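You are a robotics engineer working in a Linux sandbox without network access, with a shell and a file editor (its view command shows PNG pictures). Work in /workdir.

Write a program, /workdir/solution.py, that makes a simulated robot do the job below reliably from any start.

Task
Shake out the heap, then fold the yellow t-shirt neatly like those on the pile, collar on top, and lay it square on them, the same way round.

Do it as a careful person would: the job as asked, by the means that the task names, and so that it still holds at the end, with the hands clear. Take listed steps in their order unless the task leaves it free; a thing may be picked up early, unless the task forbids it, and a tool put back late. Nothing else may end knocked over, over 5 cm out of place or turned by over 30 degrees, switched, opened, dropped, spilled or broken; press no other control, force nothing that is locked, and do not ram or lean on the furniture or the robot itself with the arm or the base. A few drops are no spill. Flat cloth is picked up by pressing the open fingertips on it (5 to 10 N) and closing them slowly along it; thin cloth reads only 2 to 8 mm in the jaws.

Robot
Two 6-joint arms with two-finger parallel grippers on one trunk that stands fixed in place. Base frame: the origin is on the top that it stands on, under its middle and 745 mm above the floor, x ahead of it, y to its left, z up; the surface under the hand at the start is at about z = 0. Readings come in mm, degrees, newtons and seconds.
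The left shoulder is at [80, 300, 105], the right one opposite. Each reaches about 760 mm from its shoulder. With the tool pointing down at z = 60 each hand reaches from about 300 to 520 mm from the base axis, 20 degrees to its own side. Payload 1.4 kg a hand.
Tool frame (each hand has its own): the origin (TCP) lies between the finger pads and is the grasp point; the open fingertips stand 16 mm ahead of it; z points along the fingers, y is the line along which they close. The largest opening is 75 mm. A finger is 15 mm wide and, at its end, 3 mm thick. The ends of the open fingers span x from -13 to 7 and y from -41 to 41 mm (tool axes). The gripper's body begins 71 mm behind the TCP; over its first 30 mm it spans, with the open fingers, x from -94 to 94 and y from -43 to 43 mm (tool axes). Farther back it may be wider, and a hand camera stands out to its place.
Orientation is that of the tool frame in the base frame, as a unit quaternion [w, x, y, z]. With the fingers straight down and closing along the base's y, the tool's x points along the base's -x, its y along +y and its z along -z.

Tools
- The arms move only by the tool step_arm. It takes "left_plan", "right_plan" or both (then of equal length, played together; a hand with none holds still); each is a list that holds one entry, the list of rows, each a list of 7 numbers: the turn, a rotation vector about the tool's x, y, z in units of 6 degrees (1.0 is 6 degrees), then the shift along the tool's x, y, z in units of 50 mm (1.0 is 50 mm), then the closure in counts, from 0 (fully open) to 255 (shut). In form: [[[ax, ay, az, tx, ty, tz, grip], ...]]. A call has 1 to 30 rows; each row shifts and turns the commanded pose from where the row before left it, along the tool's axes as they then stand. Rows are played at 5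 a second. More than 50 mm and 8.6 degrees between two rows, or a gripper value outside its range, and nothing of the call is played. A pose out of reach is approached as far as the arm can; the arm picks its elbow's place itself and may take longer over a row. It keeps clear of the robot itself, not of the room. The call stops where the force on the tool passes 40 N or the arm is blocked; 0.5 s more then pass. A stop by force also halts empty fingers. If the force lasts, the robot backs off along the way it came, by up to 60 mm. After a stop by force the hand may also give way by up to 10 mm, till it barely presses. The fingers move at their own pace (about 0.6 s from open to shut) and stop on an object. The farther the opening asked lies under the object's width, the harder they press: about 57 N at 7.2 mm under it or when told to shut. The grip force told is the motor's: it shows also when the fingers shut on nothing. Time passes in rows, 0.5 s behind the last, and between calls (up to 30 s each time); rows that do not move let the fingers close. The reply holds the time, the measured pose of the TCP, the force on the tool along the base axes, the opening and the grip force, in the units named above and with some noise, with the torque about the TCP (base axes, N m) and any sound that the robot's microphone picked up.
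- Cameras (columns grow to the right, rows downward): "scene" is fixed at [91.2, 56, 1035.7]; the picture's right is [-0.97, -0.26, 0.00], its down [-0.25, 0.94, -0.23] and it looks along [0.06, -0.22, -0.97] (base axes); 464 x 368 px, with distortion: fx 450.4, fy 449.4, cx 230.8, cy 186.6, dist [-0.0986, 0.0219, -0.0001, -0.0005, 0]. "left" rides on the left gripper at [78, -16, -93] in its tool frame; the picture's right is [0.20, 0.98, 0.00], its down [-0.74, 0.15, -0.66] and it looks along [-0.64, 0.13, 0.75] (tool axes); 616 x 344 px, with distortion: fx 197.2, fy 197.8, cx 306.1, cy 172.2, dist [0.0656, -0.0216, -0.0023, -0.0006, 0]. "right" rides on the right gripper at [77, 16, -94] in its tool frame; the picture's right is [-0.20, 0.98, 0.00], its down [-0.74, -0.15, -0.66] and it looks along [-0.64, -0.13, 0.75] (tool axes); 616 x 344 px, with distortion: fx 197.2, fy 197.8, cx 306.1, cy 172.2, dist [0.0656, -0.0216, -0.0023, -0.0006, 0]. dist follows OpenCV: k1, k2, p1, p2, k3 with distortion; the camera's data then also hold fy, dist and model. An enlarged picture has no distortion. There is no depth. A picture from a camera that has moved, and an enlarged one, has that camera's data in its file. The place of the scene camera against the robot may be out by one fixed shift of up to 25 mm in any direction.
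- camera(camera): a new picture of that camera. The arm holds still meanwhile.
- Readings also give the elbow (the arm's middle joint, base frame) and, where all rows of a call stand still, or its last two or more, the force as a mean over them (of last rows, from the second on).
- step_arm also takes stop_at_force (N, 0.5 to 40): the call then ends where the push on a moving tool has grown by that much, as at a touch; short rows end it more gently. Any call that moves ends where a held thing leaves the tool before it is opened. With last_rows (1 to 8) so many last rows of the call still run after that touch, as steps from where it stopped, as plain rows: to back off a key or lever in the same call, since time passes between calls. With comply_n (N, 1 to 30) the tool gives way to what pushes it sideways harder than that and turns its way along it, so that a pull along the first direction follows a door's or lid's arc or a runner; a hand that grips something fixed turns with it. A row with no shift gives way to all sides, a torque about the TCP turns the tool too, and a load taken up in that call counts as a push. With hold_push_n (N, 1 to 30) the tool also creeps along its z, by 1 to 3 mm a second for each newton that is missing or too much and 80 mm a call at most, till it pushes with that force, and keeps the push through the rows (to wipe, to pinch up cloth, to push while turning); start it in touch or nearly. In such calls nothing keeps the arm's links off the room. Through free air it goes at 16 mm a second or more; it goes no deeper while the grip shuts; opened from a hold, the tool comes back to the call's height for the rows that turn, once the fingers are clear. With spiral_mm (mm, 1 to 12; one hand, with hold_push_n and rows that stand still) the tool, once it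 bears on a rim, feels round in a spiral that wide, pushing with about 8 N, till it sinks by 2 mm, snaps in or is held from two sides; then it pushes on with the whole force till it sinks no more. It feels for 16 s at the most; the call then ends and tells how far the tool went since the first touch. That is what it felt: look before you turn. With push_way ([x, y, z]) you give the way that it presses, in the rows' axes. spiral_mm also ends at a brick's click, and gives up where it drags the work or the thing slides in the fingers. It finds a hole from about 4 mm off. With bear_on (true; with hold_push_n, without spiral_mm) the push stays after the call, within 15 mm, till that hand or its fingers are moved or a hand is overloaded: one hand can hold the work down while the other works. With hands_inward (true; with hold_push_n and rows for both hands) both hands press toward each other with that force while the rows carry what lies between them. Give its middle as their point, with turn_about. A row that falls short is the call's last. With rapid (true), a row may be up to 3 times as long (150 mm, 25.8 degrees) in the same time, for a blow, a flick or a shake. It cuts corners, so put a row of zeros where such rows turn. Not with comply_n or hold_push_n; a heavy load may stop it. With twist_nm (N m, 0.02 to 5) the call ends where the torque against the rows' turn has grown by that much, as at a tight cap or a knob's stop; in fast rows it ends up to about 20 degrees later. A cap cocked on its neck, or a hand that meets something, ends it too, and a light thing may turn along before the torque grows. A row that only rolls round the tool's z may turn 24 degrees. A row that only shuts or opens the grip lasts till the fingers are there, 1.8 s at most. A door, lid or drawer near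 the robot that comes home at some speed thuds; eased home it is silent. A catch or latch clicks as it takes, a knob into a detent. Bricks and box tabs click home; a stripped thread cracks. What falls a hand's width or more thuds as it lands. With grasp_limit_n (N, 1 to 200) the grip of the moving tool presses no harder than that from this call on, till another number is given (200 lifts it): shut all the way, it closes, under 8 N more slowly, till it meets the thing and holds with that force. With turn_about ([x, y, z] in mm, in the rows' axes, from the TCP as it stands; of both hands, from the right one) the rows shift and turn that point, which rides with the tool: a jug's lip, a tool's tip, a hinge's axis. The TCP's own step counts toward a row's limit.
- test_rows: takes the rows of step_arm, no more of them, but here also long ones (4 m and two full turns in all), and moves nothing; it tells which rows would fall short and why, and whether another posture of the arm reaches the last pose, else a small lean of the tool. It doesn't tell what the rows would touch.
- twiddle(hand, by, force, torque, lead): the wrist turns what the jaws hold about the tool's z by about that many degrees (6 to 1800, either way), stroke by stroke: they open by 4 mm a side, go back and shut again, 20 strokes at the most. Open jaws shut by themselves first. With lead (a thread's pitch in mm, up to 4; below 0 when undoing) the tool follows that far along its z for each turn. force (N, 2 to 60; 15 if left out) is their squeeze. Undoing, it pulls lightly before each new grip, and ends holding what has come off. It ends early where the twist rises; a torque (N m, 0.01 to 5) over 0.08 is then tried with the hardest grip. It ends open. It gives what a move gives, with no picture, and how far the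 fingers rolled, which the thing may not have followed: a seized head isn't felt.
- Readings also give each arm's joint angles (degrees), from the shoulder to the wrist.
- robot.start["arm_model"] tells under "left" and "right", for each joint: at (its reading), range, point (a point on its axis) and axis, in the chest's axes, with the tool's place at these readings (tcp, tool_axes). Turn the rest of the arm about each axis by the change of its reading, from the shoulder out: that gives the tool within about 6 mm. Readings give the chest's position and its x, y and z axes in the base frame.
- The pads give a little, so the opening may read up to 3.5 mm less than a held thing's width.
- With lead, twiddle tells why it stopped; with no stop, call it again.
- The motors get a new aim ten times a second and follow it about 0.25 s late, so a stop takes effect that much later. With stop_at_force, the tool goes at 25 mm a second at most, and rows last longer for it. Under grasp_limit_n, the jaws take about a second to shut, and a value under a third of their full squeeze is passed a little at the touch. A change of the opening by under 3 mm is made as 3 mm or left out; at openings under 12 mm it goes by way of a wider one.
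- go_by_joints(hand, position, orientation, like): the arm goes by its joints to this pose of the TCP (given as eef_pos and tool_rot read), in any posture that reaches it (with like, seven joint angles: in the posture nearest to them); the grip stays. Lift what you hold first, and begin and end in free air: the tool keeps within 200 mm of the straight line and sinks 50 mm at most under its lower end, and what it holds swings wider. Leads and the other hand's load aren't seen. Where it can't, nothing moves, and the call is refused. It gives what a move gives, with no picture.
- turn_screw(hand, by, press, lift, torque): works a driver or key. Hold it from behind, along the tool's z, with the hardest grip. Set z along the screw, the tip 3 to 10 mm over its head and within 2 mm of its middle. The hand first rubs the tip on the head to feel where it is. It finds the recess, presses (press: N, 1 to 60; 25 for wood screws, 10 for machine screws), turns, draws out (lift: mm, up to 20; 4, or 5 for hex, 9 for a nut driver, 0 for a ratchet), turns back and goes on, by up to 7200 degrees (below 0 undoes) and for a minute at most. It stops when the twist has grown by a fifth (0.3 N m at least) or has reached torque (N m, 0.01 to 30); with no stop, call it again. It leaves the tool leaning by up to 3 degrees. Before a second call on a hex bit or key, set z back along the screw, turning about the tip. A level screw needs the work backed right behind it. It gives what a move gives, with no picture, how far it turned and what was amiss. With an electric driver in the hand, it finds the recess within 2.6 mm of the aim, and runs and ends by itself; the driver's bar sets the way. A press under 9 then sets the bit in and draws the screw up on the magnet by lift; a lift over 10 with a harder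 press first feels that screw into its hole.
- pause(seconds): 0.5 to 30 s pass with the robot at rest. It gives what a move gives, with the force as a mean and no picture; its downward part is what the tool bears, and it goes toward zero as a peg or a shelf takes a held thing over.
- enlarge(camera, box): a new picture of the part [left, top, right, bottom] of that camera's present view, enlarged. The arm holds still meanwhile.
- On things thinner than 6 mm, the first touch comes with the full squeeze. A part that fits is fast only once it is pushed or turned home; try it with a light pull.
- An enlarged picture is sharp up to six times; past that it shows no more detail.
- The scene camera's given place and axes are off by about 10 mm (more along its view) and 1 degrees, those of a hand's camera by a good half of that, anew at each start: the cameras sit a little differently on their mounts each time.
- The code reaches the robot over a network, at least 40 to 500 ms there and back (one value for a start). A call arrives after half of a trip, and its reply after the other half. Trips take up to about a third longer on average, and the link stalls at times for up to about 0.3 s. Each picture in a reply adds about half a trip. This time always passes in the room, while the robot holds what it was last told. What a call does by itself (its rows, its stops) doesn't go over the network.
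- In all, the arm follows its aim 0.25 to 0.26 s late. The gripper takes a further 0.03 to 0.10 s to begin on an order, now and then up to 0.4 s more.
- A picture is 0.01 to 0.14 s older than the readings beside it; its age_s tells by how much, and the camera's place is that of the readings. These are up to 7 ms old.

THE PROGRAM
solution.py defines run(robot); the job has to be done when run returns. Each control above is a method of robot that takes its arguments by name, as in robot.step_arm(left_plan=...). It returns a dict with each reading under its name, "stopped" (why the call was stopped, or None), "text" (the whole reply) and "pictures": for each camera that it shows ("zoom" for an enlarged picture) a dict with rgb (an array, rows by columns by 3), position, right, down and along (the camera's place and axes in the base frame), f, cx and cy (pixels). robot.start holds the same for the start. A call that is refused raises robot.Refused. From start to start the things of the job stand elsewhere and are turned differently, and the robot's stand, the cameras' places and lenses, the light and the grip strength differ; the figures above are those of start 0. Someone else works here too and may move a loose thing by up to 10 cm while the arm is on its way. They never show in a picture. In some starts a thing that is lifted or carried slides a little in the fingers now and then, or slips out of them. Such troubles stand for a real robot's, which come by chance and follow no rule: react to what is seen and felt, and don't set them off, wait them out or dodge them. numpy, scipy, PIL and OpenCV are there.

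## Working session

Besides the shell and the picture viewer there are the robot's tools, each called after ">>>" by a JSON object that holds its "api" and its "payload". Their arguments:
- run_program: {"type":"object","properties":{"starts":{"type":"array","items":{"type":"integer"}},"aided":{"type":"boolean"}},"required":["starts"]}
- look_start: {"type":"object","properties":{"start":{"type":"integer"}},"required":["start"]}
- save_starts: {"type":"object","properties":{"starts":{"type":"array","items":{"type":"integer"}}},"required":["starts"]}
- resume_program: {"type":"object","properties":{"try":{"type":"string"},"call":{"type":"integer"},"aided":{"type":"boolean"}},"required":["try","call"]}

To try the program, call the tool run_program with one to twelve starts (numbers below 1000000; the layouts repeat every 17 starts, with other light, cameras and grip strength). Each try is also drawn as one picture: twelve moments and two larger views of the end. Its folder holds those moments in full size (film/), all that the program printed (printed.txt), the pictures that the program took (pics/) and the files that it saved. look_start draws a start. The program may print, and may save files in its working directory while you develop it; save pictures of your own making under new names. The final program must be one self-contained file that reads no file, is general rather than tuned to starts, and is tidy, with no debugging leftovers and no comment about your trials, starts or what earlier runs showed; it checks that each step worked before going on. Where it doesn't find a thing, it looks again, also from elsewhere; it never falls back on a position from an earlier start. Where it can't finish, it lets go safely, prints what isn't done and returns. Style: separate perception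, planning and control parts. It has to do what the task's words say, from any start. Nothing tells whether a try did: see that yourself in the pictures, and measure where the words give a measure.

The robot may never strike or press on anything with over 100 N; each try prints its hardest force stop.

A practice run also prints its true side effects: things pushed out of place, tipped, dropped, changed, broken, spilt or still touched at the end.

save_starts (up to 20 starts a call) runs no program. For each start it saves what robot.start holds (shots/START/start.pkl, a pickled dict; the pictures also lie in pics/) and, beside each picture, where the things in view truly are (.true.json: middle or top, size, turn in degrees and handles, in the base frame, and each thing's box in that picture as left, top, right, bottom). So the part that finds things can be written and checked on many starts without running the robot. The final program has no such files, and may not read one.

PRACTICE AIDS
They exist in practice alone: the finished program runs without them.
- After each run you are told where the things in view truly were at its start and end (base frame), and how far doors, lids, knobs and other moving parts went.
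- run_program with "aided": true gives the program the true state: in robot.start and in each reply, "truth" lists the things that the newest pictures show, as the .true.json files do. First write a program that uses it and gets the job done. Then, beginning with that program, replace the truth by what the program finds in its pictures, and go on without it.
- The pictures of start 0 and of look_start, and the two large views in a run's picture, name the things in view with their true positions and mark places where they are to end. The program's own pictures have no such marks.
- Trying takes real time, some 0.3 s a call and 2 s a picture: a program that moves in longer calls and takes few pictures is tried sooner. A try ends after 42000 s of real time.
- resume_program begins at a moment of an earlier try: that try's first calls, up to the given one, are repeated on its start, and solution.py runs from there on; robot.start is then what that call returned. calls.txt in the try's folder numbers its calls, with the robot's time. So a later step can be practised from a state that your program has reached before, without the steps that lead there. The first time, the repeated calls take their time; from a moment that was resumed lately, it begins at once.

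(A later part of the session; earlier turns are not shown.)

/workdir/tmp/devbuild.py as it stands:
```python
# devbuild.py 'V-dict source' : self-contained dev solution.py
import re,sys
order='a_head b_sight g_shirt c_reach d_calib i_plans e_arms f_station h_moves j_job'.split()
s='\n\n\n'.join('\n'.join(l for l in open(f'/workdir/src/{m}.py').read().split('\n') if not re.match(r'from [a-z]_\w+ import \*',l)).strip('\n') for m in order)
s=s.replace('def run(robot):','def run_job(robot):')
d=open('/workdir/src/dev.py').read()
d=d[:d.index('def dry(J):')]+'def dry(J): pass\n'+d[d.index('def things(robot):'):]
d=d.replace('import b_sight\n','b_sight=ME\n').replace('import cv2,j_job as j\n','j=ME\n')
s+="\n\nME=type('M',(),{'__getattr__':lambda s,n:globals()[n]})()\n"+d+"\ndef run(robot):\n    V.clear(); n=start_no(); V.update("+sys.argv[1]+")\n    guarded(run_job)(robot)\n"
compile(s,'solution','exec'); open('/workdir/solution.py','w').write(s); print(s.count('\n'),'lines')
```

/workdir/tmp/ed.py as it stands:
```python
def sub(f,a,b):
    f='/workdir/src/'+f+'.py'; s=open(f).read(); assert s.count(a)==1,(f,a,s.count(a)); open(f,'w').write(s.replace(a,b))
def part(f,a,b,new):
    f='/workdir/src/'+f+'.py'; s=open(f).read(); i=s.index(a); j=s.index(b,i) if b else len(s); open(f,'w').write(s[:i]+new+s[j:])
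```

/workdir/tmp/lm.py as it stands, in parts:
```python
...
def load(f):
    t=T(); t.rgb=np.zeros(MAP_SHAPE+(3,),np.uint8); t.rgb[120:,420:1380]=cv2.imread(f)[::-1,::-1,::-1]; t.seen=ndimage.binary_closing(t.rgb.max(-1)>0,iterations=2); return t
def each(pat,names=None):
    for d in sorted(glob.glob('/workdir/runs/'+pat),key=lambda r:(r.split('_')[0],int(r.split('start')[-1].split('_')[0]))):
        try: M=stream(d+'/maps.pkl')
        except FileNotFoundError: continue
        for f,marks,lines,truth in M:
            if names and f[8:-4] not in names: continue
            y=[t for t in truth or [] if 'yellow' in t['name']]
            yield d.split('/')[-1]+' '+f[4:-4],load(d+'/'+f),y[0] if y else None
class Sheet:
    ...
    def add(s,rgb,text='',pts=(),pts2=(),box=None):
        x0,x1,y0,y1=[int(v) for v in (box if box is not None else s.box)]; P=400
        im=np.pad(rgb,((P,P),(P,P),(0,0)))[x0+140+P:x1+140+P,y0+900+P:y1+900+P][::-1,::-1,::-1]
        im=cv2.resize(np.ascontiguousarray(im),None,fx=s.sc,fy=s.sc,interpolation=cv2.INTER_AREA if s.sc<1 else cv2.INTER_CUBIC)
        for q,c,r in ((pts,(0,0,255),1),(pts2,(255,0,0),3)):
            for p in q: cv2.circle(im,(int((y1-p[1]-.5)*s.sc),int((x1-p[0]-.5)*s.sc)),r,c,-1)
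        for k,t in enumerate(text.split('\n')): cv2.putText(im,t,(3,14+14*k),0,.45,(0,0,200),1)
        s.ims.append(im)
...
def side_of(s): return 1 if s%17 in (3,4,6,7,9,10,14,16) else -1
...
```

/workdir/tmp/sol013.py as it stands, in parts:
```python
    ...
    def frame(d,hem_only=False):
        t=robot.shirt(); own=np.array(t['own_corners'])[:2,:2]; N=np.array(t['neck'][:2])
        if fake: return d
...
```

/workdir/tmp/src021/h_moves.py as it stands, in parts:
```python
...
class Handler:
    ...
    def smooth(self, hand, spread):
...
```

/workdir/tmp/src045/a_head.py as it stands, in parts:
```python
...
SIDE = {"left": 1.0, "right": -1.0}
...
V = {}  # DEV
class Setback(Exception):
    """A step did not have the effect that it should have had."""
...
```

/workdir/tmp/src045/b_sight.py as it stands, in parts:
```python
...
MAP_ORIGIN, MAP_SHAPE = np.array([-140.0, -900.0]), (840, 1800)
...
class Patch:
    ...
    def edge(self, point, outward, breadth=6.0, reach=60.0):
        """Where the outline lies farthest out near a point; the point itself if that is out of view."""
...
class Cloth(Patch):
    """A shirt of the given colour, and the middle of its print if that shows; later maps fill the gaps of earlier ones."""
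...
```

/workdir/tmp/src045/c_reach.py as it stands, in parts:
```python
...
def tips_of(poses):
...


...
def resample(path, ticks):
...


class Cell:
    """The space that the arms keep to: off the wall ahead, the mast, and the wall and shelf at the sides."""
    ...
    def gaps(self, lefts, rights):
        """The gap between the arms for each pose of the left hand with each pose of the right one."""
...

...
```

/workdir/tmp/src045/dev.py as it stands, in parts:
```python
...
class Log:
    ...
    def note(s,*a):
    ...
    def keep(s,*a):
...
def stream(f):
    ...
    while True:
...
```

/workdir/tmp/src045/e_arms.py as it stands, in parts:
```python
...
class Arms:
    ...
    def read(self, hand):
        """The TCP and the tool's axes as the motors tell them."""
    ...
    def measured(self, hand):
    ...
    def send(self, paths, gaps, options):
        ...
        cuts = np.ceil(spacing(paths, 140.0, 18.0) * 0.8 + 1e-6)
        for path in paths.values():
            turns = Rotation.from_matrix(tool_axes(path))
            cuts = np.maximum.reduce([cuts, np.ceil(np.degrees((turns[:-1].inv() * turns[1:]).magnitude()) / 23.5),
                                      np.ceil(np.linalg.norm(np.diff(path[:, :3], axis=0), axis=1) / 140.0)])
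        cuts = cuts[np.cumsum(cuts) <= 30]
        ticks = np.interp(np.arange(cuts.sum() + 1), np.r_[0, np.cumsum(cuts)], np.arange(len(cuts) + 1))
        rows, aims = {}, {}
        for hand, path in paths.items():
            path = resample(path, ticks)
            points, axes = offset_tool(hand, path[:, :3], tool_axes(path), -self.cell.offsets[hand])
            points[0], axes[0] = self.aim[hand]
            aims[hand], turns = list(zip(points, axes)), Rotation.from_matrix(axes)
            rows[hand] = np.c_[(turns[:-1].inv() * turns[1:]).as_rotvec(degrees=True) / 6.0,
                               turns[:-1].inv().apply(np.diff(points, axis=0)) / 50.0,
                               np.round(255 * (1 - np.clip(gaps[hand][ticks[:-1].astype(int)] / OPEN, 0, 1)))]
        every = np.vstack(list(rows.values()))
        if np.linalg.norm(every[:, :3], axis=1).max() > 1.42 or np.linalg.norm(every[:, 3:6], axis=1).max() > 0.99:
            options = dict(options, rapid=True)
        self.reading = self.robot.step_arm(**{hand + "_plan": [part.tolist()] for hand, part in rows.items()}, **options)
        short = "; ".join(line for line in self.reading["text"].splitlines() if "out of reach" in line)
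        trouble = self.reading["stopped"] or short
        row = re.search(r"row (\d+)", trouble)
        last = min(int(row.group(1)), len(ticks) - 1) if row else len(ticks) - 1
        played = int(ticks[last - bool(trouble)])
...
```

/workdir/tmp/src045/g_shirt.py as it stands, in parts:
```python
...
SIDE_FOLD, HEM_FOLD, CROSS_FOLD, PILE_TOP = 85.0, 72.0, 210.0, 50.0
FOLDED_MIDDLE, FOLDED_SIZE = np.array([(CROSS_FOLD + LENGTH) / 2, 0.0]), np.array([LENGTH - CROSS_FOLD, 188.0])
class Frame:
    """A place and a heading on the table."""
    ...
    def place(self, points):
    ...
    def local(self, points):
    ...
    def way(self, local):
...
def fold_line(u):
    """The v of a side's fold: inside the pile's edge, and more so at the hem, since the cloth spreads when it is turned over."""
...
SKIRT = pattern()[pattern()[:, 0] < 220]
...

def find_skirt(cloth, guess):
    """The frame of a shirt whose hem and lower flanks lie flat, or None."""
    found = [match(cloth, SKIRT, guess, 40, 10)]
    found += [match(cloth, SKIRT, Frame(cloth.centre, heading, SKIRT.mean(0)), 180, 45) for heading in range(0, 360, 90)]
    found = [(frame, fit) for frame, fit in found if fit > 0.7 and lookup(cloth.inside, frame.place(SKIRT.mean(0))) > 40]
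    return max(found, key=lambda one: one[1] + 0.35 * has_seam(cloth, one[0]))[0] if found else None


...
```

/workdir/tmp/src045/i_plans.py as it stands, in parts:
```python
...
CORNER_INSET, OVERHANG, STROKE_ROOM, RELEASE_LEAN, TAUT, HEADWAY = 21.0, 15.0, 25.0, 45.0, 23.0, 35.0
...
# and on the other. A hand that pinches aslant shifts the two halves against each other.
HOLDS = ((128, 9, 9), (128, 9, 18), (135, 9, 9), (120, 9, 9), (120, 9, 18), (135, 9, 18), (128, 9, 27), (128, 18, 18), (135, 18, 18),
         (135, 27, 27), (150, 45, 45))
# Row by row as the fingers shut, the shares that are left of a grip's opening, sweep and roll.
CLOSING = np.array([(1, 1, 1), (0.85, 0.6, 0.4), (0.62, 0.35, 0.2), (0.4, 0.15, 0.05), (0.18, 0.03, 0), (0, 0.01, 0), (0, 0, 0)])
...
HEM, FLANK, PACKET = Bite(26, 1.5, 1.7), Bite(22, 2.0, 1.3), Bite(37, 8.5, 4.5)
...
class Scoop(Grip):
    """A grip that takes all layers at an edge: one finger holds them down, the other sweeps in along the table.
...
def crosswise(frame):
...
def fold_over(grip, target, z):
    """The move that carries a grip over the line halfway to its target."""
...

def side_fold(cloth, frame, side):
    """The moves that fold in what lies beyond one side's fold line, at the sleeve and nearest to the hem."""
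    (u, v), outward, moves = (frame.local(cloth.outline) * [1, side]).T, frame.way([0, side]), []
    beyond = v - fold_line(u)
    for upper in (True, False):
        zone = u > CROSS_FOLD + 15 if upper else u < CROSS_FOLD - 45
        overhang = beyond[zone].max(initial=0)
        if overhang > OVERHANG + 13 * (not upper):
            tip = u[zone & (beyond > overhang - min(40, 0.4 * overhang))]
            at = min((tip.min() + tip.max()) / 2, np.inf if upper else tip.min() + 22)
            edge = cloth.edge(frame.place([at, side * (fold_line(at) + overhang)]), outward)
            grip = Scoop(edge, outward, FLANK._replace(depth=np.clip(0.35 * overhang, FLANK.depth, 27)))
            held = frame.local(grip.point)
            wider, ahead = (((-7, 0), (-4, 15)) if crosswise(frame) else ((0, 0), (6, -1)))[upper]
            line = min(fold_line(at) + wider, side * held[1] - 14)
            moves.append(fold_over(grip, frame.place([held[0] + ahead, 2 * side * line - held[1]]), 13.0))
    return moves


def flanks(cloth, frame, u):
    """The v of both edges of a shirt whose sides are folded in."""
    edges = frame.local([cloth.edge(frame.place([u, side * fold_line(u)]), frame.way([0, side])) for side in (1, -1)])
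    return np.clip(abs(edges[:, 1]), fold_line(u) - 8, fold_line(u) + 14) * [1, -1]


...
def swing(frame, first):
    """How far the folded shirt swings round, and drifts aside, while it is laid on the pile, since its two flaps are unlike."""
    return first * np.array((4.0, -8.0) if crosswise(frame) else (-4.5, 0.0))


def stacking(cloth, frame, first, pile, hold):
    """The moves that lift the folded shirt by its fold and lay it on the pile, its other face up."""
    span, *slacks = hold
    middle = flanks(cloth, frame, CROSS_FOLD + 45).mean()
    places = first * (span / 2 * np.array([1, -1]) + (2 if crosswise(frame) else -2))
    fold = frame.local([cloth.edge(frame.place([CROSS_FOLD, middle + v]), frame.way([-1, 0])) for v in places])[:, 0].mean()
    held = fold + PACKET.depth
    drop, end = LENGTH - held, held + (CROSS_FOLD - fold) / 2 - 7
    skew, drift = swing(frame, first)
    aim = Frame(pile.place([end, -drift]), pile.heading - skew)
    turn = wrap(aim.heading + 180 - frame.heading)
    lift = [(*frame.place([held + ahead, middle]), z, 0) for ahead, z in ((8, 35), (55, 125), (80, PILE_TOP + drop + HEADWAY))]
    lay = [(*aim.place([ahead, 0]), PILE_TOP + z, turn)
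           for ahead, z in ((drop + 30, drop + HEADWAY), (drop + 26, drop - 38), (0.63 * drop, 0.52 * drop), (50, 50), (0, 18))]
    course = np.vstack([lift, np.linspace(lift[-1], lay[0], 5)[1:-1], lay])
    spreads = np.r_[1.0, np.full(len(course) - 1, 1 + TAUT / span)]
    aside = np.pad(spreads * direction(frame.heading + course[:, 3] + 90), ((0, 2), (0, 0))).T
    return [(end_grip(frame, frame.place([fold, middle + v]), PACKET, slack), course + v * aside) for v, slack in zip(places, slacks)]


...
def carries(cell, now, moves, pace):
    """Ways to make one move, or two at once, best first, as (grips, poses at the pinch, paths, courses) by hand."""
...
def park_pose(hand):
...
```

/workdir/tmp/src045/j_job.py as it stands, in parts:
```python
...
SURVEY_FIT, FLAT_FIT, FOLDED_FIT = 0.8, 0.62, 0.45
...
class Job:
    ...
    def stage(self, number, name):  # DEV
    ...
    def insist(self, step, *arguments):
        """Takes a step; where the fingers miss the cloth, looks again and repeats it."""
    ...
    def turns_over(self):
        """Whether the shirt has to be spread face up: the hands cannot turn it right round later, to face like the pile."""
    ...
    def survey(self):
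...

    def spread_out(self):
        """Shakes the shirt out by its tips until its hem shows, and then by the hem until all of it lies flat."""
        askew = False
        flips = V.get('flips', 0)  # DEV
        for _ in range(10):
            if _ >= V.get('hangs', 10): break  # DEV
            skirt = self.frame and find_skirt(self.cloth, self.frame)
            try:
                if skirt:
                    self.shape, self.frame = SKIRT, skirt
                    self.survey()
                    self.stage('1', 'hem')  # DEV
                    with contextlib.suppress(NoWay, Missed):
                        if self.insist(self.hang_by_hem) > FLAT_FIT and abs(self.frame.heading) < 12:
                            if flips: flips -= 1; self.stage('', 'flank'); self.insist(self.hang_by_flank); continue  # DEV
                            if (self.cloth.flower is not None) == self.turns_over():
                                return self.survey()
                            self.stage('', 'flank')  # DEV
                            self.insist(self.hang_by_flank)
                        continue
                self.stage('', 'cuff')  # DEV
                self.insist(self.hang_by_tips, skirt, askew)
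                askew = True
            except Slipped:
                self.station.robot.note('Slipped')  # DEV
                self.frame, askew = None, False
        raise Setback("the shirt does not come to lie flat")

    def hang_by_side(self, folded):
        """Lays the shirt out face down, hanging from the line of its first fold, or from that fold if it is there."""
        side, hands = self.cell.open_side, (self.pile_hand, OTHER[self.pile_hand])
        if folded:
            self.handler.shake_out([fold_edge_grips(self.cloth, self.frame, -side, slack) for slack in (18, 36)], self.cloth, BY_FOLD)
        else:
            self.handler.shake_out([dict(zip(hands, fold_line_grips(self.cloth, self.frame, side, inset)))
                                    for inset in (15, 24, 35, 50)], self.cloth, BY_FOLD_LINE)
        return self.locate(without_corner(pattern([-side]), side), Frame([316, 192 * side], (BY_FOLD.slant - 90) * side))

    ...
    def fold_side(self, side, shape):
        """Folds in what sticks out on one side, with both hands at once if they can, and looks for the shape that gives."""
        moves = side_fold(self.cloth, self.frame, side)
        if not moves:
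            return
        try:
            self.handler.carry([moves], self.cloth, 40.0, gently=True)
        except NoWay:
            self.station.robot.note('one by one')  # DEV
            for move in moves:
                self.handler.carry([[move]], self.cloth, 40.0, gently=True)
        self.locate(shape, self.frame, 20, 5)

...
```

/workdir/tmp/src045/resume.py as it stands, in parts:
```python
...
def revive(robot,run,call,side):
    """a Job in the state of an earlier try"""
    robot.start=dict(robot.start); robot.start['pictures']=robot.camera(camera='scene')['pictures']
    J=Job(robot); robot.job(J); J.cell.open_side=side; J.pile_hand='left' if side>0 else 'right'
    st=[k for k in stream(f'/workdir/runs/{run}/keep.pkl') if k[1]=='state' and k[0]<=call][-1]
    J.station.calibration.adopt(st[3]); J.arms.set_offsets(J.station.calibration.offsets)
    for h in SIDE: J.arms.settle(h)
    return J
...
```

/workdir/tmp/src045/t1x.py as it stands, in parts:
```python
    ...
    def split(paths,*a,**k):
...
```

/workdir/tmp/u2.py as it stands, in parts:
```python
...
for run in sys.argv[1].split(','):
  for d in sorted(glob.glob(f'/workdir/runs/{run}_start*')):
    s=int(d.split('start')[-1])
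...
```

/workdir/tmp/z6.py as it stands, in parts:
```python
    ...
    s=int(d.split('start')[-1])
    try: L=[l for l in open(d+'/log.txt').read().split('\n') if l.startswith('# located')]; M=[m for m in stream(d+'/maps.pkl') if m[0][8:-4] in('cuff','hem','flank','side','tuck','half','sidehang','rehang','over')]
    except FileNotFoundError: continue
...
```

```bash
cd /workdir/tmp; cat > z7.py <<'EOF'
# z7.py RUNS: packet's edges at the fold
from lm import *
from i_plans import *
for run in sys.argv[1].split(','):
  for d in sorted(glob.glob(f'/workdir/runs/{run}_start*')):
    s=int(d.split('start')[-1])
    L=[l for l in open(d+'/log.txt').read().split('\n') if l.startswith('# located')]
    M=[m for m in stream(d+'/maps.pkl') if m[0][8:-4] in('cuff','hem','flank','side','tuck','half','sidehang','rehang','over')]
    P=[(l,m) for l,m in zip(L,M) if m[0][8:-4]=='half' and float(l.split()[-1])<45000]
    if not P: continue
    l,m=P[0]; F=Frame(np.array(l[l.index('[')+1:l.index(']')].split(),float),float(l.split(']')[1].split()[0])); c=Cloth([load(d+'/'+m[0])])
    e=lambda u:F.local([c.edge(F.place([u,sd*84]),F.way([0,sd])) for sd in(1,-1)])[:,1]
    print(run,s,'LR'[side_of(s)<0],*[' u%d %4.0f %4.0f w%3.0f'%(u,*e(u),np.ptp(e(u))) for u in(225,240,255)],flanks(c,F,255.).round())
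EOF
python z7.py 042,044,045 | sort -k3,3 -s
```

```text
042 207 L  u225   79  -78 w158  u240   82  -80 w162  u255   83  -81 w164 [ 83. -81.]
042 208 L  u225   80  -84 w164  u240   84  -83 w167  u255   85  -82 w167 [ 85. -82.]
042 210 L  u225   81  -77 w158  u240   82  -80 w162  u255   82  -82 w164 [ 82. -82.]
042 211 L  u225   83  -82 w164  u240   83  -84 w166  u255   85  -85 w170 [ 85. -85.]
042 213 L  u225   76  -80 w156  u240   79  -80 w159  u255   80  -79 w159 [ 80. -79.]
042 218 L  u225   83  -84 w166  u240   84  -85 w169  u255   84  -85 w169 [ 84. -85.]
044 224 L  u225   85  -85 w170  u240   86  -86 w172  u255   85  -86 w172 [ 85. -86.]
044 225 L  u225   81  -85 w166  u240   85  -86 w170  u255   86  -85 w171 [ 86. -85.]
044 227 L  u225   85  -83 w168  u240   86  -87 w173  u255   85  -87 w172 [ 85. -87.]
044 228 L  u225   85  -85 w170  u240   85  -85 w170  u255   85  -84 w169 [ 85. -84.]
044 230 L  u225   81  -83 w165  u240   83  -86 w169  u255   83  -84 w167 [ 83. -84.]
044 231 L  u225   83  -82 w165  u240   83  -83 w166  u255   83  -83 w166 [ 83. -83.]
045 235 L  u225   78  -80 w157  u240   82  -82 w164  u255   83  -83 w165 [ 83. -83.]
045 237 L  u225   81  -84 w165  u240   82  -84 w167  u255   84  -83 w167 [ 84. -83.]
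045 241 L  u225   79  -86 w165  u240   83  -85 w168  u255   85  -83 w169 [ 85. -83.]
045 242 L  u225   79  -80 w159  u240   82  -81 w163  u255   82  -80 w162 [ 82. -80.]
045 244 L  u225   80  -81 w161  u240   84  -84 w169  u255   84  -84 w168 [ 84. -84.]
045 245 L  u225   85  -85 w170  u240   86  -86 w172  u255   87  -86 w173 [ 87. -86.]
042 204 R  u225   82  -77 w159  u240   82  -82 w164  u255   81  -82 w164 [ 81. -82.]
042 205 R  u225   78  -82 w160  u240   83  -83 w166  u255   84  -82 w166 [ 84. -82.]
042 209 R  u225   85  -82 w167  u240   86  -82 w168  u255   85  -84 w169 [ 85. -84.]
042 212 R  u225   92  -84 w176  u240   94  -85 w180  u255   93  -86 w178 [ 93. -86.]
042 216 R  u225   87  -90 w177  u240   87  -90 w177  u255   86  -88 w174 [ 86. -88.]
044 221 R  u225   88  -88 w177  u240   87  -87 w174  u255   88  -87 w175 [ 88. -87.]
044 222 R  u225   82  -84 w166  u240   83  -84 w166  u255   83  -84 w167 [ 83. -84.]
044 223 R  u225   45  -81 w126  u240   74  -82 w156  u255   78  -82 w160 [ 78. -82.]
044 226 R  u225   78  -79 w157  u240   81  -84 w165  u255   84  -88 w172 [ 84. -88.]
044 229 R  u225   85  -83 w168  u240   87  -82 w170  u255   86  -84 w170 [ 86. -84.]
044 232 R  u225   86  -99 w185  u240   86  -98 w184  u255   84  -93 w177 [ 84. -93.]
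045 233 R  u225   73  -82 w155  u240   82  -81 w163  u255   82  -80 w162 [ 82. -80.]
045 234 R  u225   79  -81 w160  u240   80  -81 w160  u255   79  -79 w157 [ 79. -79.]
045 236 R  u225   70  -77 w147  u240   71  -79 w150  u255   73  -77 w151 [ 76. -77.]
045 238 R  u225   80  -85 w165  u240   82  -88 w170  u255   84  -87 w171 [ 84. -87.]
045 239 R  u225   84  -84 w168  u240   85  -85 w170  u255   84  -87 w171 [ 84. -87.]
045 240 R  u225   85  -84 w168  u240   85  -83 w168  u255   83  -84 w167 [ 83. -84.]
```

```bash
cd /workdir/tmp; grep -n "side_fold\|flanks(" ../src/*.py ../tmp/drybuilt.py | cut -c1-140; sed -n 1,177p ../src/b_sight.py | grep -n "def \|class " ; cat > e55.py <<'EOF'
from ed import *
sub('e_arms', '''        for hand, path in paths.items():
            if self.reading["stopped"] or hand + " hand" in short:
                self.aim[hand], self.now[hand] = self.read(hand), self.measured(hand)
                self.adrift.add(hand)
            else:
                self.aim[hand], self.now[hand] = aims[hand][last], resample(path, [ticks[last]])[0]
            self.opening[hand] = float(gaps[hand][min(played, len(cuts) - 1)])
        return played, trouble
''', '''        for hand, path in paths.items():
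            self.aim[hand], self.now[hand] = aims[hand][last], resample(path, [ticks[last]])[0]
            self.opening[hand] = float(gaps[hand][min(played, len(cuts) - 1)])
        for hand in SIDE:
            if self.reading["stopped"] or hand + " hand" in short:
                self.aim[hand], self.now[hand] = self.read(hand), self.measured(hand)
                self.adrift.add(hand)
        return played, trouble
''')
part('i_plans', "HOLDS = (", "# Row by row", '''HOLDS = ((124, 9, 9), (124, 9, 18), (131, 9, 9), (120, 9, 9), (120, 9, 18), (131, 9, 18), (124, 9, 27), (124, 18, 18), (135, 18, 18),
         (135, 27, 27), (150, 45, 45))
''')
sub('i_plans', "middle = flanks(cloth, frame, CROSS_FOLD + 45).mean()", "middle = flanks(cloth, frame, CROSS_FOLD + 25).mean()")
sub('i_plans', "+ (2 if crosswise(frame) else -2))", "+ (-3 if crosswise(frame) else 3))")
sub('i_plans', "fold_line(u) - 8, fold_line(u) + 14)", "fold_line(u) - 12, fold_line(u) + 14)")
sub('i_plans', "(4.0, -8.0) if crosswise(frame) else (-4.5, 0.0)", "(6.0, -7.0) if crosswise(frame) else (-3.5, 0.0)")
part('i_plans', "def side_fold(", "def flanks(", '''def side_fold(cloth, frame, side, first):
    """The moves that fold in what lies beyond one side's fold line, at the sleeve and nearest to the hem.

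    A bunched sleeve is carried farther, since it lengthens on the way. The upper flap lies loose, so it is drawn tighter.
    """
    (u, v), outward, moves = (frame.local(cloth.outline) * [1, side]).T, frame.way([0, side]), []
    beyond = v - fold_line(u)
    aims = ((-7, 0), (-4, 15)) if crosswise(frame) else ((0, 0), (6, -1) if side == first else (2, -10))
    for upper in (True, False):
        zone = u > CROSS_FOLD + 15 if upper else u < CROSS_FOLD - 45
        overhang = beyond[zone].max(initial=0)
        if overhang > OVERHANG + 13 * (not upper):
            tip = u[zone & (beyond > overhang - min(40, 0.4 * overhang))]
            at = min((tip.min() + tip.max()) / 2, np.inf if upper else tip.min() + 22)
            edge = cloth.edge(frame.place([at, side * (fold_line(at) + overhang)]), outward)
            grip = Scoop(edge, outward, FLANK._replace(depth=np.clip(0.35 * overhang, FLANK.depth, 27)))
            held, (wider, ahead) = frame.local(grip.point), aims[upper]
            bunched = upper * np.interp(overhang, [60, 90, 150], [0, 10, 0])
            line = min(fold_line(at) + wider - bunched, side * held[1] - 14)
            moves.append(fold_over(grip, frame.place([held[0] + ahead, 2 * side * line - held[1]]), 13.0))
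    return moves


''')
sub('j_job', "moves = side_fold(self.cloth, self.frame, side)", "moves = side_fold(self.cloth, self.frame, side, self.first_side)")
sub('g_shirt', "def find_skirt(", '''def is_creased(cloth, frame):
    """Whether deep creases run over the lower half of a spread shirt, as when its two layers are shifted against each other."""
    points = frame.place(np.stack(np.meshgrid(range(10, 200), range(-145, 146)), -1)) - MAP_ORIGIN
    shade = np.log(ndimage.map_coordinates(cloth.rgb[..., 1], np.moveaxis(points, -1, 0), float, order=1) + 1)
    return (cv2.GaussianBlur(shade, (0, 0), 2.0) - cv2.GaussianBlur(shade, (0, 0), 8.0))[10:-10, 35:-10].std() > 0.039


def find_skirt(''')
part('j_job', "    def spread_out(self):", "    def hang_by_side", '''    def spread_out(self):
        """Shakes the shirt out by its tips until its hem shows, and then by the hem until all of it lies flat and smooth."""
        askew = False
        for number in range(10):
            if number >= V.get('hangs', 10): break  # DEV
            skirt = self.frame and find_skirt(self.cloth, self.frame)
            try:
                if skirt:
                    self.shape, self.frame = SKIRT, skirt
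                    self.survey()
                    self.stage('1', 'hem')  # DEV
                    with contextlib.suppress(NoWay, Missed):
                        if self.insist(self.hang_by_hem) < FLAT_FIT or abs(self.frame.heading) > 12:
                            continue
                        skirt = self.frame
                        if (self.cloth.flower is not None) != self.turns_over():
                            self.stage('', 'flank')  # DEV
                            self.insist(self.hang_by_flank)
                            continue
                        if number < V.get('creased', 0): self.stage('', 'cuff'); self.insist(self.hang_by_tips, skirt, askew); continue  # DEV
                        if number > 4 or not is_creased(self.cloth, self.frame):
                            return self.survey()
                self.stage('', 'cuff')  # DEV
                self.insist(self.hang_by_tips, skirt, askew)
                askew = True
            except Slipped:
                self.station.robot.note('Slipped')  # DEV
                self.frame, askew = None, False
        raise Setback("the shirt does not come to lie flat")

''')
EOF
python e55.py
cat > z8.py <<'EOF'
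from lm import *
for run in sys.argv[1].split(','):
  for d in sorted(glob.glob(f'/workdir/runs/{run}_start*')):
    L=[l for l in open(d+'/log.txt').read().split('\n') if l.startswith('# located')]; M=[m for m in stream(d+'/maps.pkl') if m[0][8:-4] in('cuff','hem','flank','side','tuck','half','sidehang','rehang','over')]
    for l,m in [(l,m) for l,m in zip(L,M) if m[0][8:-4]=='hem'][:1]:
      F=Frame(np.array(l[l.index('[')+1:l.index(']')].split(),float),float(l.split(']')[1].split()[0]))
      if is_creased(Cloth([load(d+'/'+m[0])]),F): print(d)
EOF
python z8.py 040,042,044,045
```

```text
../src/i_plans.py:153:def side_fold(cloth, frame, side):
../src/i_plans.py:172:def flanks(cloth, frame, u):
../src/i_plans.py:196:    edges = flanks(cloth, frame, 35.0)
../src/i_plans.py:215:    middle = flanks(cloth, frame, CROSS_FOLD + 45).mean()
../src/j_job.py:131:        moves = side_fold(self.cloth, self.frame, side)
7:class View:
10:    def __init__(self, picture, turn=np.eye(3), shift=np.zeros(3)):
20:    def pixels(self, points):
31:    def clear(self, pixels, margin=0.0):
39:    def shows(self, points, margin=0.0):
42:    def rays(self, pixels):
47:    def sample(self, points):
51:def hue_mask(rgb, hues, saturation, value=45):
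56:def yellow(rgb):
65:def pink(rgb):
74:def at_height(points, z):
78:def lookup(image, points):
84:def disk(radius):
88:def largest_patch(mask):
93:def depth_within(mask):
97:def without_specks(mask):
101:class TableMap:
104:    def __init__(self, views, z=4.0):
114:    def masks(self, colour):
122:class Patch:
125:    def __init__(self, mask, seen, name):
137:    def tips(self, radius):
146:    def edge(self, point, outward, breadth=6.0, reach=60.0):
156:class Cloth(Patch):
159:    def __init__(self, maps, colour=yellow):
171:    def has_left(self, view):
/workdir/runs/040_start203
/workdir/runs/045_start242
```

```bash
cd /workdir/tmp; python - <<'EOF'
from ed import *
sub('i_plans', "fold_line(u) - 12, fold_line(u) + 14)", "fold_line(u) - 10, fold_line(u) + 14)")
sub('j_job', "if number < V.get('creased', 0): self.stage", "if V.pop('creased', 0): self.stage")
EOF
python devbuild.py 'hangs=8,once=1,creased=n in (246,247)'; grep -n "V.update" ../solution.py; (timeout 560 python drybuilt.py /workdir/solution.py 0 > d0.txt 2>&1 &) ; timeout 560 python drybuilt.py /workdir/solution.py 3 > d3.txt 2>&1; sleep 15; tail -n 3 d0.txt; tail -n 3 d3.txt; sed -n 1,80p drybuilt.py
```

```text
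2508 lines
2507:    V.clear(); n=start_no(); V.update(hangs=8,once=1,creased=n in (246,247))
3 sim 373.2 cpu 58.2 The shirt lies folded on the pile. []
# drybuilt.py FILE starts : dry run of a merged (dev or tidy) build with made-up looks
import sys,os,time,importlib.util,inspect
sys.path[:0]=['/workdir/tmp','/workdir/src']
import fake,dev,lm
sp=importlib.util.spec_from_file_location('sol',sys.argv[1]);m=importlib.util.module_from_spec(sp);sp.loader.exec_module(m)
for k in ('j_job','f_station'): sys.modules[k]=m
tidy=not hasattr(m,'run_job')
if tidy:
    init=m.Job.__init__
    def hook(J,robot):
        init(J,robot); dev.dry(J)
        for k,name in dict(hang_by_tips='cuff',hang_by_hem='hem',hang_by_flank='flank',fold_sides='side').items():
            def wrap(f=getattr(J,k),name=name):
                def g(*a): robot.name=name; return f(*a)
                return g
            setattr(J,k,wrap())
    m.Job.__init__=hook; run=dev.guarded(m.run)
else: m.dry=dev.dry; run=m.run
for n in map(int,sys.argv[2:]):
    d=f'/workdir/tmp/f_start{n}';os.system('rm -rf '+d);os.makedirs(d);os.chdir(d);f=fake.Fake(n);t=time.time()
    so=sys.stdout;sys.stdout=open('out.txt','w');run(f);sys.stdout.close();sys.stdout=so
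    L=open('log.txt').read(); print(n,'sim',f.r['time_s'],'cpu',round(time.time()-t,1),open('out.txt').read().strip(),[l.strip()[:110] for l in L.strip().split('\n') if 'File "' in l or 'Error' in l or 'etback' in l])
```

```bash
cd /workdir/tmp; sleep 20; cat d0.txt; ps aux | grep drybuilt | head -3; grep -E "take|goal|pile " f_start0/log.txt | tail -4 | cut -c1-260;  grep -E "take|goal|pile " f_start3/log.txt | tail -4 | cut -c1-260
```

```text
0 sim 427.2 cpu 92.5 The shirt lies folded on the pile. []
agent    23229  0.0  0.0   4320  2620 ?        S    03:45   0:00 grep drybuilt
# over pile [ 409.7 -622.2   59.9] [0 0 0]
# on pile [ 409.7 -622.2   59.9] [0 0 0]
# pile [ 412.9 -146.5] -0.3 0.9 37345.0 [291.6  -0.6] [('t-s', 237.0, -42.0, 73.0), ('pin', 345.0, -627.0, 105.0), ('gre', 335.0, -640.0, 102.0), ('oar', 341.0, -633.0, 103.0)]
# take {'left': array([ 382.9,   57.9,   15.8, -153.3,  -10.1,   11.2]), 'right': array([247.4,  38.5,  15.3,  -0.3,  40.1,  14.3])} {'right': array([ 314. , -220.2,   80.1,   92.7,   31.7,   49.6]), 'left': array([ 328.8,  -60.2,   81.3, -105.3,   32.8,   -8.
# over pile [ 94.1 526.6  58. ] [0 0 0]
# on pile [ 94.1 526.6  58. ] [0 0 0]
# pile [415.1 144.1] -0.2 0.9 37323.0 [289.4  -3.2] [('t-s', 270.0, 39.0, 73.0), ('pin', 94.0, 536.0, -92.0), ('gre', 104.0, 537.0, -95.0), ('oar', 100.0, 540.0, -93.0)]
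# take {'left': array([229.1, -49.3,  14.8,  11.9,  46. ,  -5.1]), 'right': array([364.4, -40.1,  15.8, -15.1,   0.1, -15. ])} {'left': array([316.8, 218.6,  80.1, -93.2,  31.3, -49.8]), 'right': array([327.6,  64.2,  82.6, -39.2,  45.5, -13.9])}
```

```bash
cd /workdir/tmp; cat ../src/dev.py | cut -c1-240 | sed -n 1,89p; cat lm.py
```

```text
import os,time,json,pickle,sys,traceback
import numpy as np
np.set_printoptions(precision=1,suppress=True,linewidth=220)
def start_no():
    import re
    return int(re.search(r'start(\d+)',os.getcwd()).group(1))
class Log:
    """wraps robot: logs every call to log.txt"""
    def __init__(s,robot):
        s._r=robot; s.start=robot.start; s.Refused=robot.Refused; s.t0=time.time(); s.n=0; s.f=open('log.txt','w'); s.truth=robot.start.get('truth'); s.recs=open('recs.pkl','wb')
    def note(s,*a):
        print('#',*a,file=s.f,flush=True)
    def keep(s,*a):
        with open('keep.pkl','ab') as f: pickle.dump((s.n,)+a,f)
    def show(s,name,rgb,marks=(),lines=()):
        import cv2
        name=name or s.name
        im=np.ascontiguousarray(rgb[120:,420:1380][::-1,::-1,::-1]); cv2.imwrite(f'map_{s.n:03d}_{name}.png',im)
        with open('maps.pkl','ab') as f: pickle.dump((f'map_{s.n:03d}_{name}.png',marks,lines,s.truth),f)
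    probing=False; name='x'; stage='0'
    def trace(s): s.note(traceback.format_exc())
    def job(s,J):
        import b_sight
        s.scene_probe=lambda name: s.show('p'+s.stage,b_sight.TableMap([J.station.scene()]).rgb); dry(J)
    def things(s): return things(s)
    def close_ups(s,J,name='above'):
        import cv2,j_job as j
        c=J.pile.place(j.FOLDED_MIDDLE); h=J.pile_hand
        try:
            v=J.station.view_from_above(h,c,125.); s.keep('view',name,vars(v))
            cv2.imwrite(f'probe_6_{name}.jpg',v.rgb[...,::-1]); name=='above' and J.station.stand_clear(h)
        except j.Setback: pass
    def probe(s,name,hands,scene=False):
        if not s.probing or s.stage=='1': return
        import cv2
        for h in hands:
            im=s.camera(camera=h)['pictures'][h]['rgb']; cv2.imwrite(f'probe_{s.stage}_{name}_{h}.jpg',im[...,::-1])
        if scene: s.scene_probe(name)
    def __getattr__(s,name):
        fn=getattr(s._r,name)
        def call(**kw):
            r=fn(**kw); s.n+=1
            o=f"{s.n} {name} real={time.time()-s.t0:.0f} t={r.get('time_s')} "+' '.join(f'{k}={len(v[0]) if k.endswith("plan") else v}' for k,v in kw.items())
            for h in ('left','right'):
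                if h+'_plan' in kw and h+'_eef_pos' in r:
                    o+=f" | {h[0]} {np.round(r[h+'_eef_pos'],1).tolist()} F={np.round(r[h+'_contact_force']).astype(int).tolist()} gap={r[h+'_finger_gap']}"
            if r.get('stopped'): o+=' STOP '+r['stopped'][:90]
            ex=[l for l in r['text'].split('\n') if not l.startswith(('left_','right_','left joints','right joints','hardest','stops so','chest','time_s','taken','stopped')) and 'times' not in l]
            if ex: o+=' TEXT '+'; '.join(ex)
            if r.get('truth') and r.get('pictures'):
                s.truth=r['truth']
                for t in r['truth']:
                    if 'yellow' in t['name']: o+=f" TRUE own={np.array(t['own_corners']).astype(int).tolist()} neck={np.array(t['neck']).astype(int).tolist()} open={t['lies_open']} top={t['top_z']}"
            print(o,file=s.f,flush=True)
            pickle.dump((s.n,name,kw,{k:v for k,v in r.items() if k!='pictures'}),s.recs); s.recs.flush()
            return r
        return call
    def shirt(s):
        return [t for t in s.truth if 'yellow' in t['name']][0]
def guarded(fn):
    def run(robot):
        r=Log(robot)
        try: fn(r)
        except Exception: r.note(traceback.format_exc())
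        print(' '*2500)
    return run
def stream(f):
    f=open(f,'rb'); o=[]
    while True:
        try:o.append(pickle.load(f))
        except EOFError: return o
def dry(J):
    """in a dry run, the looks give a made-up shirt near the expected place"""
    if 'tmp' not in os.getcwd(): return
    sys.path.insert(0,'/workdir/tmp'); import lm,j_job as j
    rng=np.random.default_rng(start_no()); g=lm.side_of(start_no())
    t=[t for t in J.station.robot.start['truth'] if 'pink' in t['name']] or [dict(centre=[55,583],yaw=-104)]; home=j.Frame(np.array(t[0]['centre'][:2]),t[0]['yaw']+90,j.FOLDED_MIDDLE)
    flips=[0]
    def jog(F,k=1): return j.Frame(F.place([200,0])+rng.normal(0,8*k,2),F.heading+rng.normal(0,2.5*k),[200,0])
    def locate(points,guess,*a):
        name=J.station.robot.name; J.shape=points; flips[0]+=name=='flank'
        J.station.park(); J.frame=jog(guess,.2 if a else 1); J.cloth=lm.synth(j.pattern() if name=='flank' else j.pattern(end=295) if points is j.SKIRT else points if np.ptp(points[:,0])<350 else j.pattern([k for k in (1,-1) if (points[:,1]
    def see_top(place):
        abs(place[1])<380 and J.station.stand_clear(J.pile_hand); (abs(place[1])>380 or start_no()%2) and J.station.view_from_above(J.pile_hand,place); return lm.synth(j.FOLDED,jog(J.pile,.3) if J.pile else home,True)
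    J.station.robot.scene_probe=lambda n:0; j.match=lambda c,p,guess,*a:(jog(guess,.4),.9); j.find_skirt=lambda c,f:f
    J.locate=locate; J.see_top=see_top; j.Cloth.has_left=lambda *a:False; j.Calibration.add_survey=lambda *a:0
    import f_station; j.patch_in=f_station.patch_in=lambda v,*a:(2e4*(v.position[1]*g>0),home.place(j.FOLDED_MIDDLE))
def things(robot):
    return [(t['name'][7:10],*t['centre'][:2],t.get('yaw',t.get('top_z'))) for t in robot.truth or []]
import sys,glob,time; sys.path.insert(0,'/workdir/src')
from g_shirt import *
from dev import stream
class T(TableMap):
    z=4.0
    def __init__(s): pass
def load(f):
    t=T(); t.rgb=np.zeros(MAP_SHAPE+(3,),np.uint8); t.rgb[120:,420:1380]=cv2.imread(f)[::-1,::-1,::-1]; t.seen=ndimage.binary_closing(t.rgb.max(-1)>0,iterations=2); return t
def each(pat,names=None):
    for d in sorted(glob.glob('/workdir/runs/'+pat),key=lambda r:(r.split('_')[0],int(r.split('start')[-1].split('_')[0]))):
        try: M=stream(d+'/maps.pkl')
        except FileNotFoundError: continue
        for f,marks,lines,truth in M:
            if names and f[8:-4] not in names: continue
            y=[t for t in truth or [] if 'yellow' in t['name']]
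            yield d.split('/')[-1]+' '+f[4:-4],load(d+'/'+f),y[0] if y else None
class Sheet:
    def __init__(s,sc=.5,box=(60,640,-380,380)): s.ims=[]; s.sc=sc; s.box=box
    def add(s,rgb,text='',pts=(),pts2=(),box=None):
        x0,x1,y0,y1=[int(v) for v in (box if box is not None else s.box)]; P=400
        im=np.pad(rgb,((P,P),(P,P),(0,0)))[x0+140+P:x1+140+P,y0+900+P:y1+900+P][::-1,::-1,::-1]
        im=cv2.resize(np.ascontiguousarray(im),None,fx=s.sc,fy=s.sc,interpolation=cv2.INTER_AREA if s.sc<1 else cv2.INTER_CUBIC)
        for q,c,r in ((pts,(0,0,255),1),(pts2,(255,0,0),3)):
            for p in q: cv2.circle(im,(int((y1-p[1]-.5)*s.sc),int((x1-p[0]-.5)*s.sc)),r,c,-1)
        for k,t in enumerate(text.split('\n')): cv2.putText(im,t,(3,14+14*k),0,.45,(0,0,200),1)
        s.ims.append(im)
    def save(s,cols=4,name='a'):
        h=max(i.shape[0] for i in s.ims); w=max(i.shape[1] for i in s.ims); ims=[np.pad(i,((0,h-i.shape[0]),(0,w-i.shape[1]),(0,0))) for i in s.ims]
        while len(ims)%cols: ims.append(ims[0]*0)
        cv2.imwrite(f'/workdir/tmp/{name}.png',np.vstack([np.hstack(ims[i:i+cols]) for i in range(0,len(ims),cols)]))
import json,pickle
def picture(f):
    p={k:(np.array(v) if isinstance(v,list) else v) for k,v in json.load(open(f[:-4]+'.json')).items()}; p['rgb']=cv2.imread(f)[...,::-1]; return p
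def side_of(s): return 1 if s%17 in (3,4,6,7,9,10,14,16) else -1
def synth(points,F,flower=False):
    t=T(); t.rgb=np.full(MAP_SHAPE+(3,),150,np.uint8); t.seen=np.ones(MAP_SHAPE,bool)
    cv2.fillPoly(t.rgb,[(F.place(points)-MAP_ORIGIN)[:,::-1].round().astype(np.int32)],(240,200,50))
    if flower: cv2.circle(t.rgb,tuple(int(v) for v in (F.place(FLOWER)-MAP_ORIGIN)[::-1]),35,(90,110,230),-1)
    return Cloth([t])
np.set_printoptions(precision=1,suppress=True,linewidth=200)
def explain(C,now,paths,every=2):
    from c_reach import joint_angles,tool_axes,linkage,BALL_RADII,JOINT_LIMITS
    n=len(next(iter(paths.values())))
    for k in range(0,n,every):
        o=''; B={}; bad=False
        for h in SIDE:
            p=paths[h][k] if h in paths else now[h]; a,room=joint_angles(h,p[:3],tool_axes(p)); B[h]=linkage(h,a)[2]; d=np.degrees(a); m=np.minimum(d-JOINT_LIMITS[0],JOINT_LIMITS[1]-d)
            cl=C.clearance(h,B[h]); bad|=min(m.min(),room,cl)<0
            o+=f" {p.round().astype(int).tolist()} j{m.argmin()+1}:{m.min():.0f} rm{room:.0f} cl{cl:.0f} |"
        G=np.linalg.norm(B['left'][:,None]-B['right'],axis=-1)-BALL_RADII[:,None]-BALL_RADII
        if bad or G.min()<23 or k==0 or k>=n-every: print(k,o,round(G.min()),[int(v) for v in np.unravel_index(G.argmin(),G.shape)])
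```

```bash
cd /workdir/tmp; cat > z9.py <<'EOF'
# z9.py RUNS [half]: replays the choice of the T1 hold on the recorded packet and pile
from lm import *
from i_plans import *
for run in sys.argv[1].split(','):
  for i,d in enumerate(sorted(glob.glob(f'/workdir/runs/{run}_start*'))):
    if len(sys.argv)>2 and i%2!=int(sys.argv[2]): continue
    s=int(d.split('start')[-1]); T_=open(d+'/log.txt').read().split('\n')
    L=[l for l in T_ if l.startswith('# located')]
    M=[m for m in stream(d+'/maps.pkl') if m[0][8:-4] in('cuff','hem','flank','side','tuck','half','sidehang','rehang','over')]
    P=[(l,m) for l,m in zip(L,M) if m[0][8:-4]=='half' and float(l.split()[-1])<45000]
    rd=lambda l,loc=(0,0):Frame(np.array(l[l.index('[')+1:l.index(']')].split(),float),float(l.split(']')[1].split()[0]),loc)
    l,m=P[0]; F=rd(l); c=Cloth([load(d+'/'+m[0])]); piles=[rd(l,FOLDED_MIDDLE) for l in T_ if l.startswith('# pile [')]
    C=Cell(); C.open_side=side_of(s); C.offsets=[k for k in stream(d+'/keep.pkl') if k[1]=='state'][-1][2]; C.pile=piles[2]
    now={h:park_pose(h) for h in SIDE}; t=time.time(); got=None
    for hold in HOLDS:
        w=next(carries(C,now,stacking(c,F,-side_of(s)*(1 if side_of(s)<0 else -1)*-1 if False else (-1 if side_of(s)<0 else -1),C.pile,hold),45.),None)
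        if w: got=hold; break
    print(run,s,'LR'[side_of(s)<0],len(piles)-2,got,w and {h[0]:np.r_[F.local(tips_of(p)[:2]),p[3:]].round().astype(int).tolist() for h,p in w[1].items()},round(time.time()-t),flush=True)
EOF
grep -n "first_side" ../src/j_job.py | cut -c1-160; (python z9.py 044,045 0 > o0.txt 2>&1 &); python z9.py 044,045 1 > o1.txt 2>&1; sleep 10; cat o0.txt o1.txt | sort -k3,3 -k2,2
```

```text
18:        self.top, self.surveys, self.first_side = (pink, PILE_TOP), [9, 7], 0.0
133:        moves = side_fold(self.cloth, self.frame, side, self.first_side)
146:        side = self.first_side = self.cell.open_side * (1 if self.cloth.flower is None else -1)
161:        self.handler.carry(cross_folds(self.cloth, self.frame, self.first_side), self.cloth)
184:        options = (stacking(self.cloth, self.frame, self.first_side, pile, hold) for hold in HOLDS)
185:        options = (stacking(self.cloth, self.frame, self.first_side, pile, hold) for hold in HOLDS if hold not in V.get('skip', ()))  # DEV
201:        for goal in itertools.islice(filter(self.way_onto, pile_places(self.cloth, self.frame, self.first_side, self.pile)), 3):
044 224 L 1 (124, 9, 9) {'l': [251, -59, 8, 46, -8], 'r': [251, 65, -10, -6, -14]} 1
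044 225 L 1 (124, 9, 18) {'l': [252, -60, 9, 42, -8], 'r': [252, 64, -18, -5, -14]} 10
044 227 L 1 (124, 9, 9) {'l': [254, 65, 16, -15, -20], 'r': [254, -59, -20, 33, -27]} 1
044 228 L 1 (124, 9, 9) {'l': [252, -59, 8, 46, -9], 'r': [252, 65, -10, -7, -14]} 1
044 230 L 1 (124, 9, 18) {'l': [252, -60, 5, 37, -11], 'r': [252, 64, -22, -9, -12]} 1
044 231 L 1 (124, 9, 9) {'l': [252, -59, 10, 46, -7], 'r': [252, 65, -9, -6, -14]} 1
045 235 L 1 (124, 9, 18) {'l': [250, -59, 12, 46, -5], 'r': [250, 65, -15, 0, -15]} 7
045 237 L 1 (124, 9, 18) {'l': [251, -60, 8, 42, -9], 'r': [251, 64, -19, -5, -14]} 8
045 241 L 1 (124, 9, 9) {'l': [251, -61, 7, 45, -9], 'r': [251, 63, -11, -7, -13]} 1
045 242 L 1 (124, 9, 18) {'l': [252, -59, 5, 41, -11], 'r': [252, 65, -22, -5, -13]} 4
045 244 L 1 (124, 9, 9) {'l': [252, 65, 14, -12, -18], 'r': [252, -59, -4, 39, -17]} 1
045 245 L 1 (124, 9, 9) {'l': [250, -59, 11, 46, -6], 'r': [250, 65, -7, -6, -14]} 2
044 221 R 1 (124, 9, 9) {'l': [252, 59, -100, 8, -38], 'r': [252, -65, 98, 13, 14]} 0
044 222 R 1 (124, 9, 9) {'l': [254, 58, -98, 9, -38], 'r': [254, -66, 100, 12, 14]} 1
044 223 R 2 None None 70
044 226 R 3 None None 63
044 229 R 1 (124, 9, 9) {'l': [253, 61, -99, 9, -38], 'r': [253, -63, 99, 12, 14]} 0
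044 232 R 3 (150, 45, 45) {'l': [252, 67, -103, 7, -34], 'r': [252, -83, -58, 29, -20]} 68
045 233 R 3 None None 64
045 234 R 1 (124, 9, 9) {'l': [251, 58, -101, 7, -38], 'r': [251, -66, 97, 13, 14]} 0
045 236 R 1 (124, 9, 9) {'l': [252, 56, -110, 2, -39], 'r': [252, -68, 88, 15, 12]} 0
045 238 R 1 (124, 9, 9) {'l': [250, 56, -95, 11, -41], 'r': [250, -68, 103, 11, 15]} 1
045 239 R 1 (124, 9, 9) {'l': [253, 59, -110, 1, -39], 'r': [253, -65, 79, 17, 9]} 1
045 240 R 3 None None 71
```

```bash
cd /workdir/tmp; for d in ../runs/04[45]_start*; do s=${d##*start}; case $((s%17)) in 3|4|6|7|9|10|14|16) continue;; esac; echo "== $s $(grep 'located half' $d/log.txt | head -1 | cut -c15-45)"; grep -E "^# (goal|pile \[)" $d/log.txt | tail -n +2 | cut -c3-50 | sed 's/\] \([-0-9.]*\) .*/] \1/' | tr '\n' ';'; echo; done
```

```text
== 221  [137.9  -5.3] -1.1 0.96 36340.
pile [ 345.4 -631.1] -165.4;goal [ 365.  -235.3] -177.28540415205225;pile [ 373.  -234.6] -174.3;
== 222  [133.7 -23.1] 1.1 0.89 34873.0
pile [ 386.8 -597.1] -161.3;goal [ 365.  -242.6] -176.71512090869004;pile [ 380.9 -245.8] -171.0;
== 223  [158.5  29.6] -6.6 0.76 34061.
pile [ 318.9 -541.8] 156.9;goal [ 365.  -238.2] 180.94343267643728;pile [ 350.2 -247.5] 175.4;goal [ 365.  -273.2] 180.94343267643728;pile [ 355.3 -269. ] 176.5;
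== 226  [127.9 -21.6] -0.7 0.81 33222.
pile [ 303.3 -489.7] 178.3;goal [ 365.  -244.5] 182.835054160825;pile [ 348.8 -240.9] -176.4;goal [ 365.  -279.5] 182.835054160825;pile [ 354.4 -279.6] -177.9;goal [ 395.  -244.5] 182.835054160825;pile [ 384.4 -240.4] -177.2;
== 229  [141.  -25.3] 0.4 0.8 34064.0
pile [ 377.6 -577.4] -155.3;goal [ 365.  -245.1] -176.895619489899;pile [ 379.7 -251. ] -168.5;
== 232  [126.7  -1.2] -4.3 0.92 36419.
pile [ 337.8 -554.3] 179.2;goal [ 365.  -250.5] 181.93235902922828;pile [ 353.7 -253.9] -177.6;goal [ 365.  -285.5] 181.93235902922828;pile [ 355.  -279.5] -179.1;goal [ 395.  -250.5] 181.93235902922828;pile [ 380.8 -248.6] -178.7;
== 233  [135.8  -4.5] -4.7 0.75 32783.
pile [ 323.9 -566.3] 174.1;goal [ 365.  -249.6] 179.31781855735804;pile [ 350.4 -250. ] 179.2;goal [ 365.  -284.6] 179.31781855735804;pile [ 353.2 -277.7] 178.4;goal [ 395.  -249.6] 179.31781855735804;pile [ 385.3 -245. ] 179.2;
== 234  [137.8 -10.1] -1.9 0.91 33199.
pile [ 426.1 -582.6] 153.1;goal [ 395.  -238.6] 177.13607401886696;pile [ 406.3 -236.1] 170.4;
== 236  [157.7  27. ] -10.7 0.83 32959
pile [ 405.7 -456.6] -164.1;goal [ 365.  -264.1] -182.18025613897322;pile [ 379.9 -258.8] -172.5;
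== 238  [130.3  -9.5] 0.2 0.75 64171.0
pile [ 348.4 -629. ] -165.2;goal [ 365.  -230.6] -178.44303439982485;pile [ 369.2 -233.1] -174.7;
== 239  [150.5  41.9] -11.2 0.94 35536
pile [ 390.4 -596.2] -160.9;goal [ 365.  -249.3] -182.2922033313608;pile [ 383.7 -257.1] -172.2;
== 240  [160.4   7.9] -5.8 0.96 35199.
pile [ 318.1 -541.6] 156.8;goal [ 365.  -249.2] 179.04348906443806;pile [ 348.2 -256. ] 173.9;goal [ 365.  -284.2] 179.04348906443806;pile [ 352.8 -276.7] 175.2;goal [ 395.  -249.2] 179.04348906443806;pile [ 377.7 -250.9] 175.1;
```

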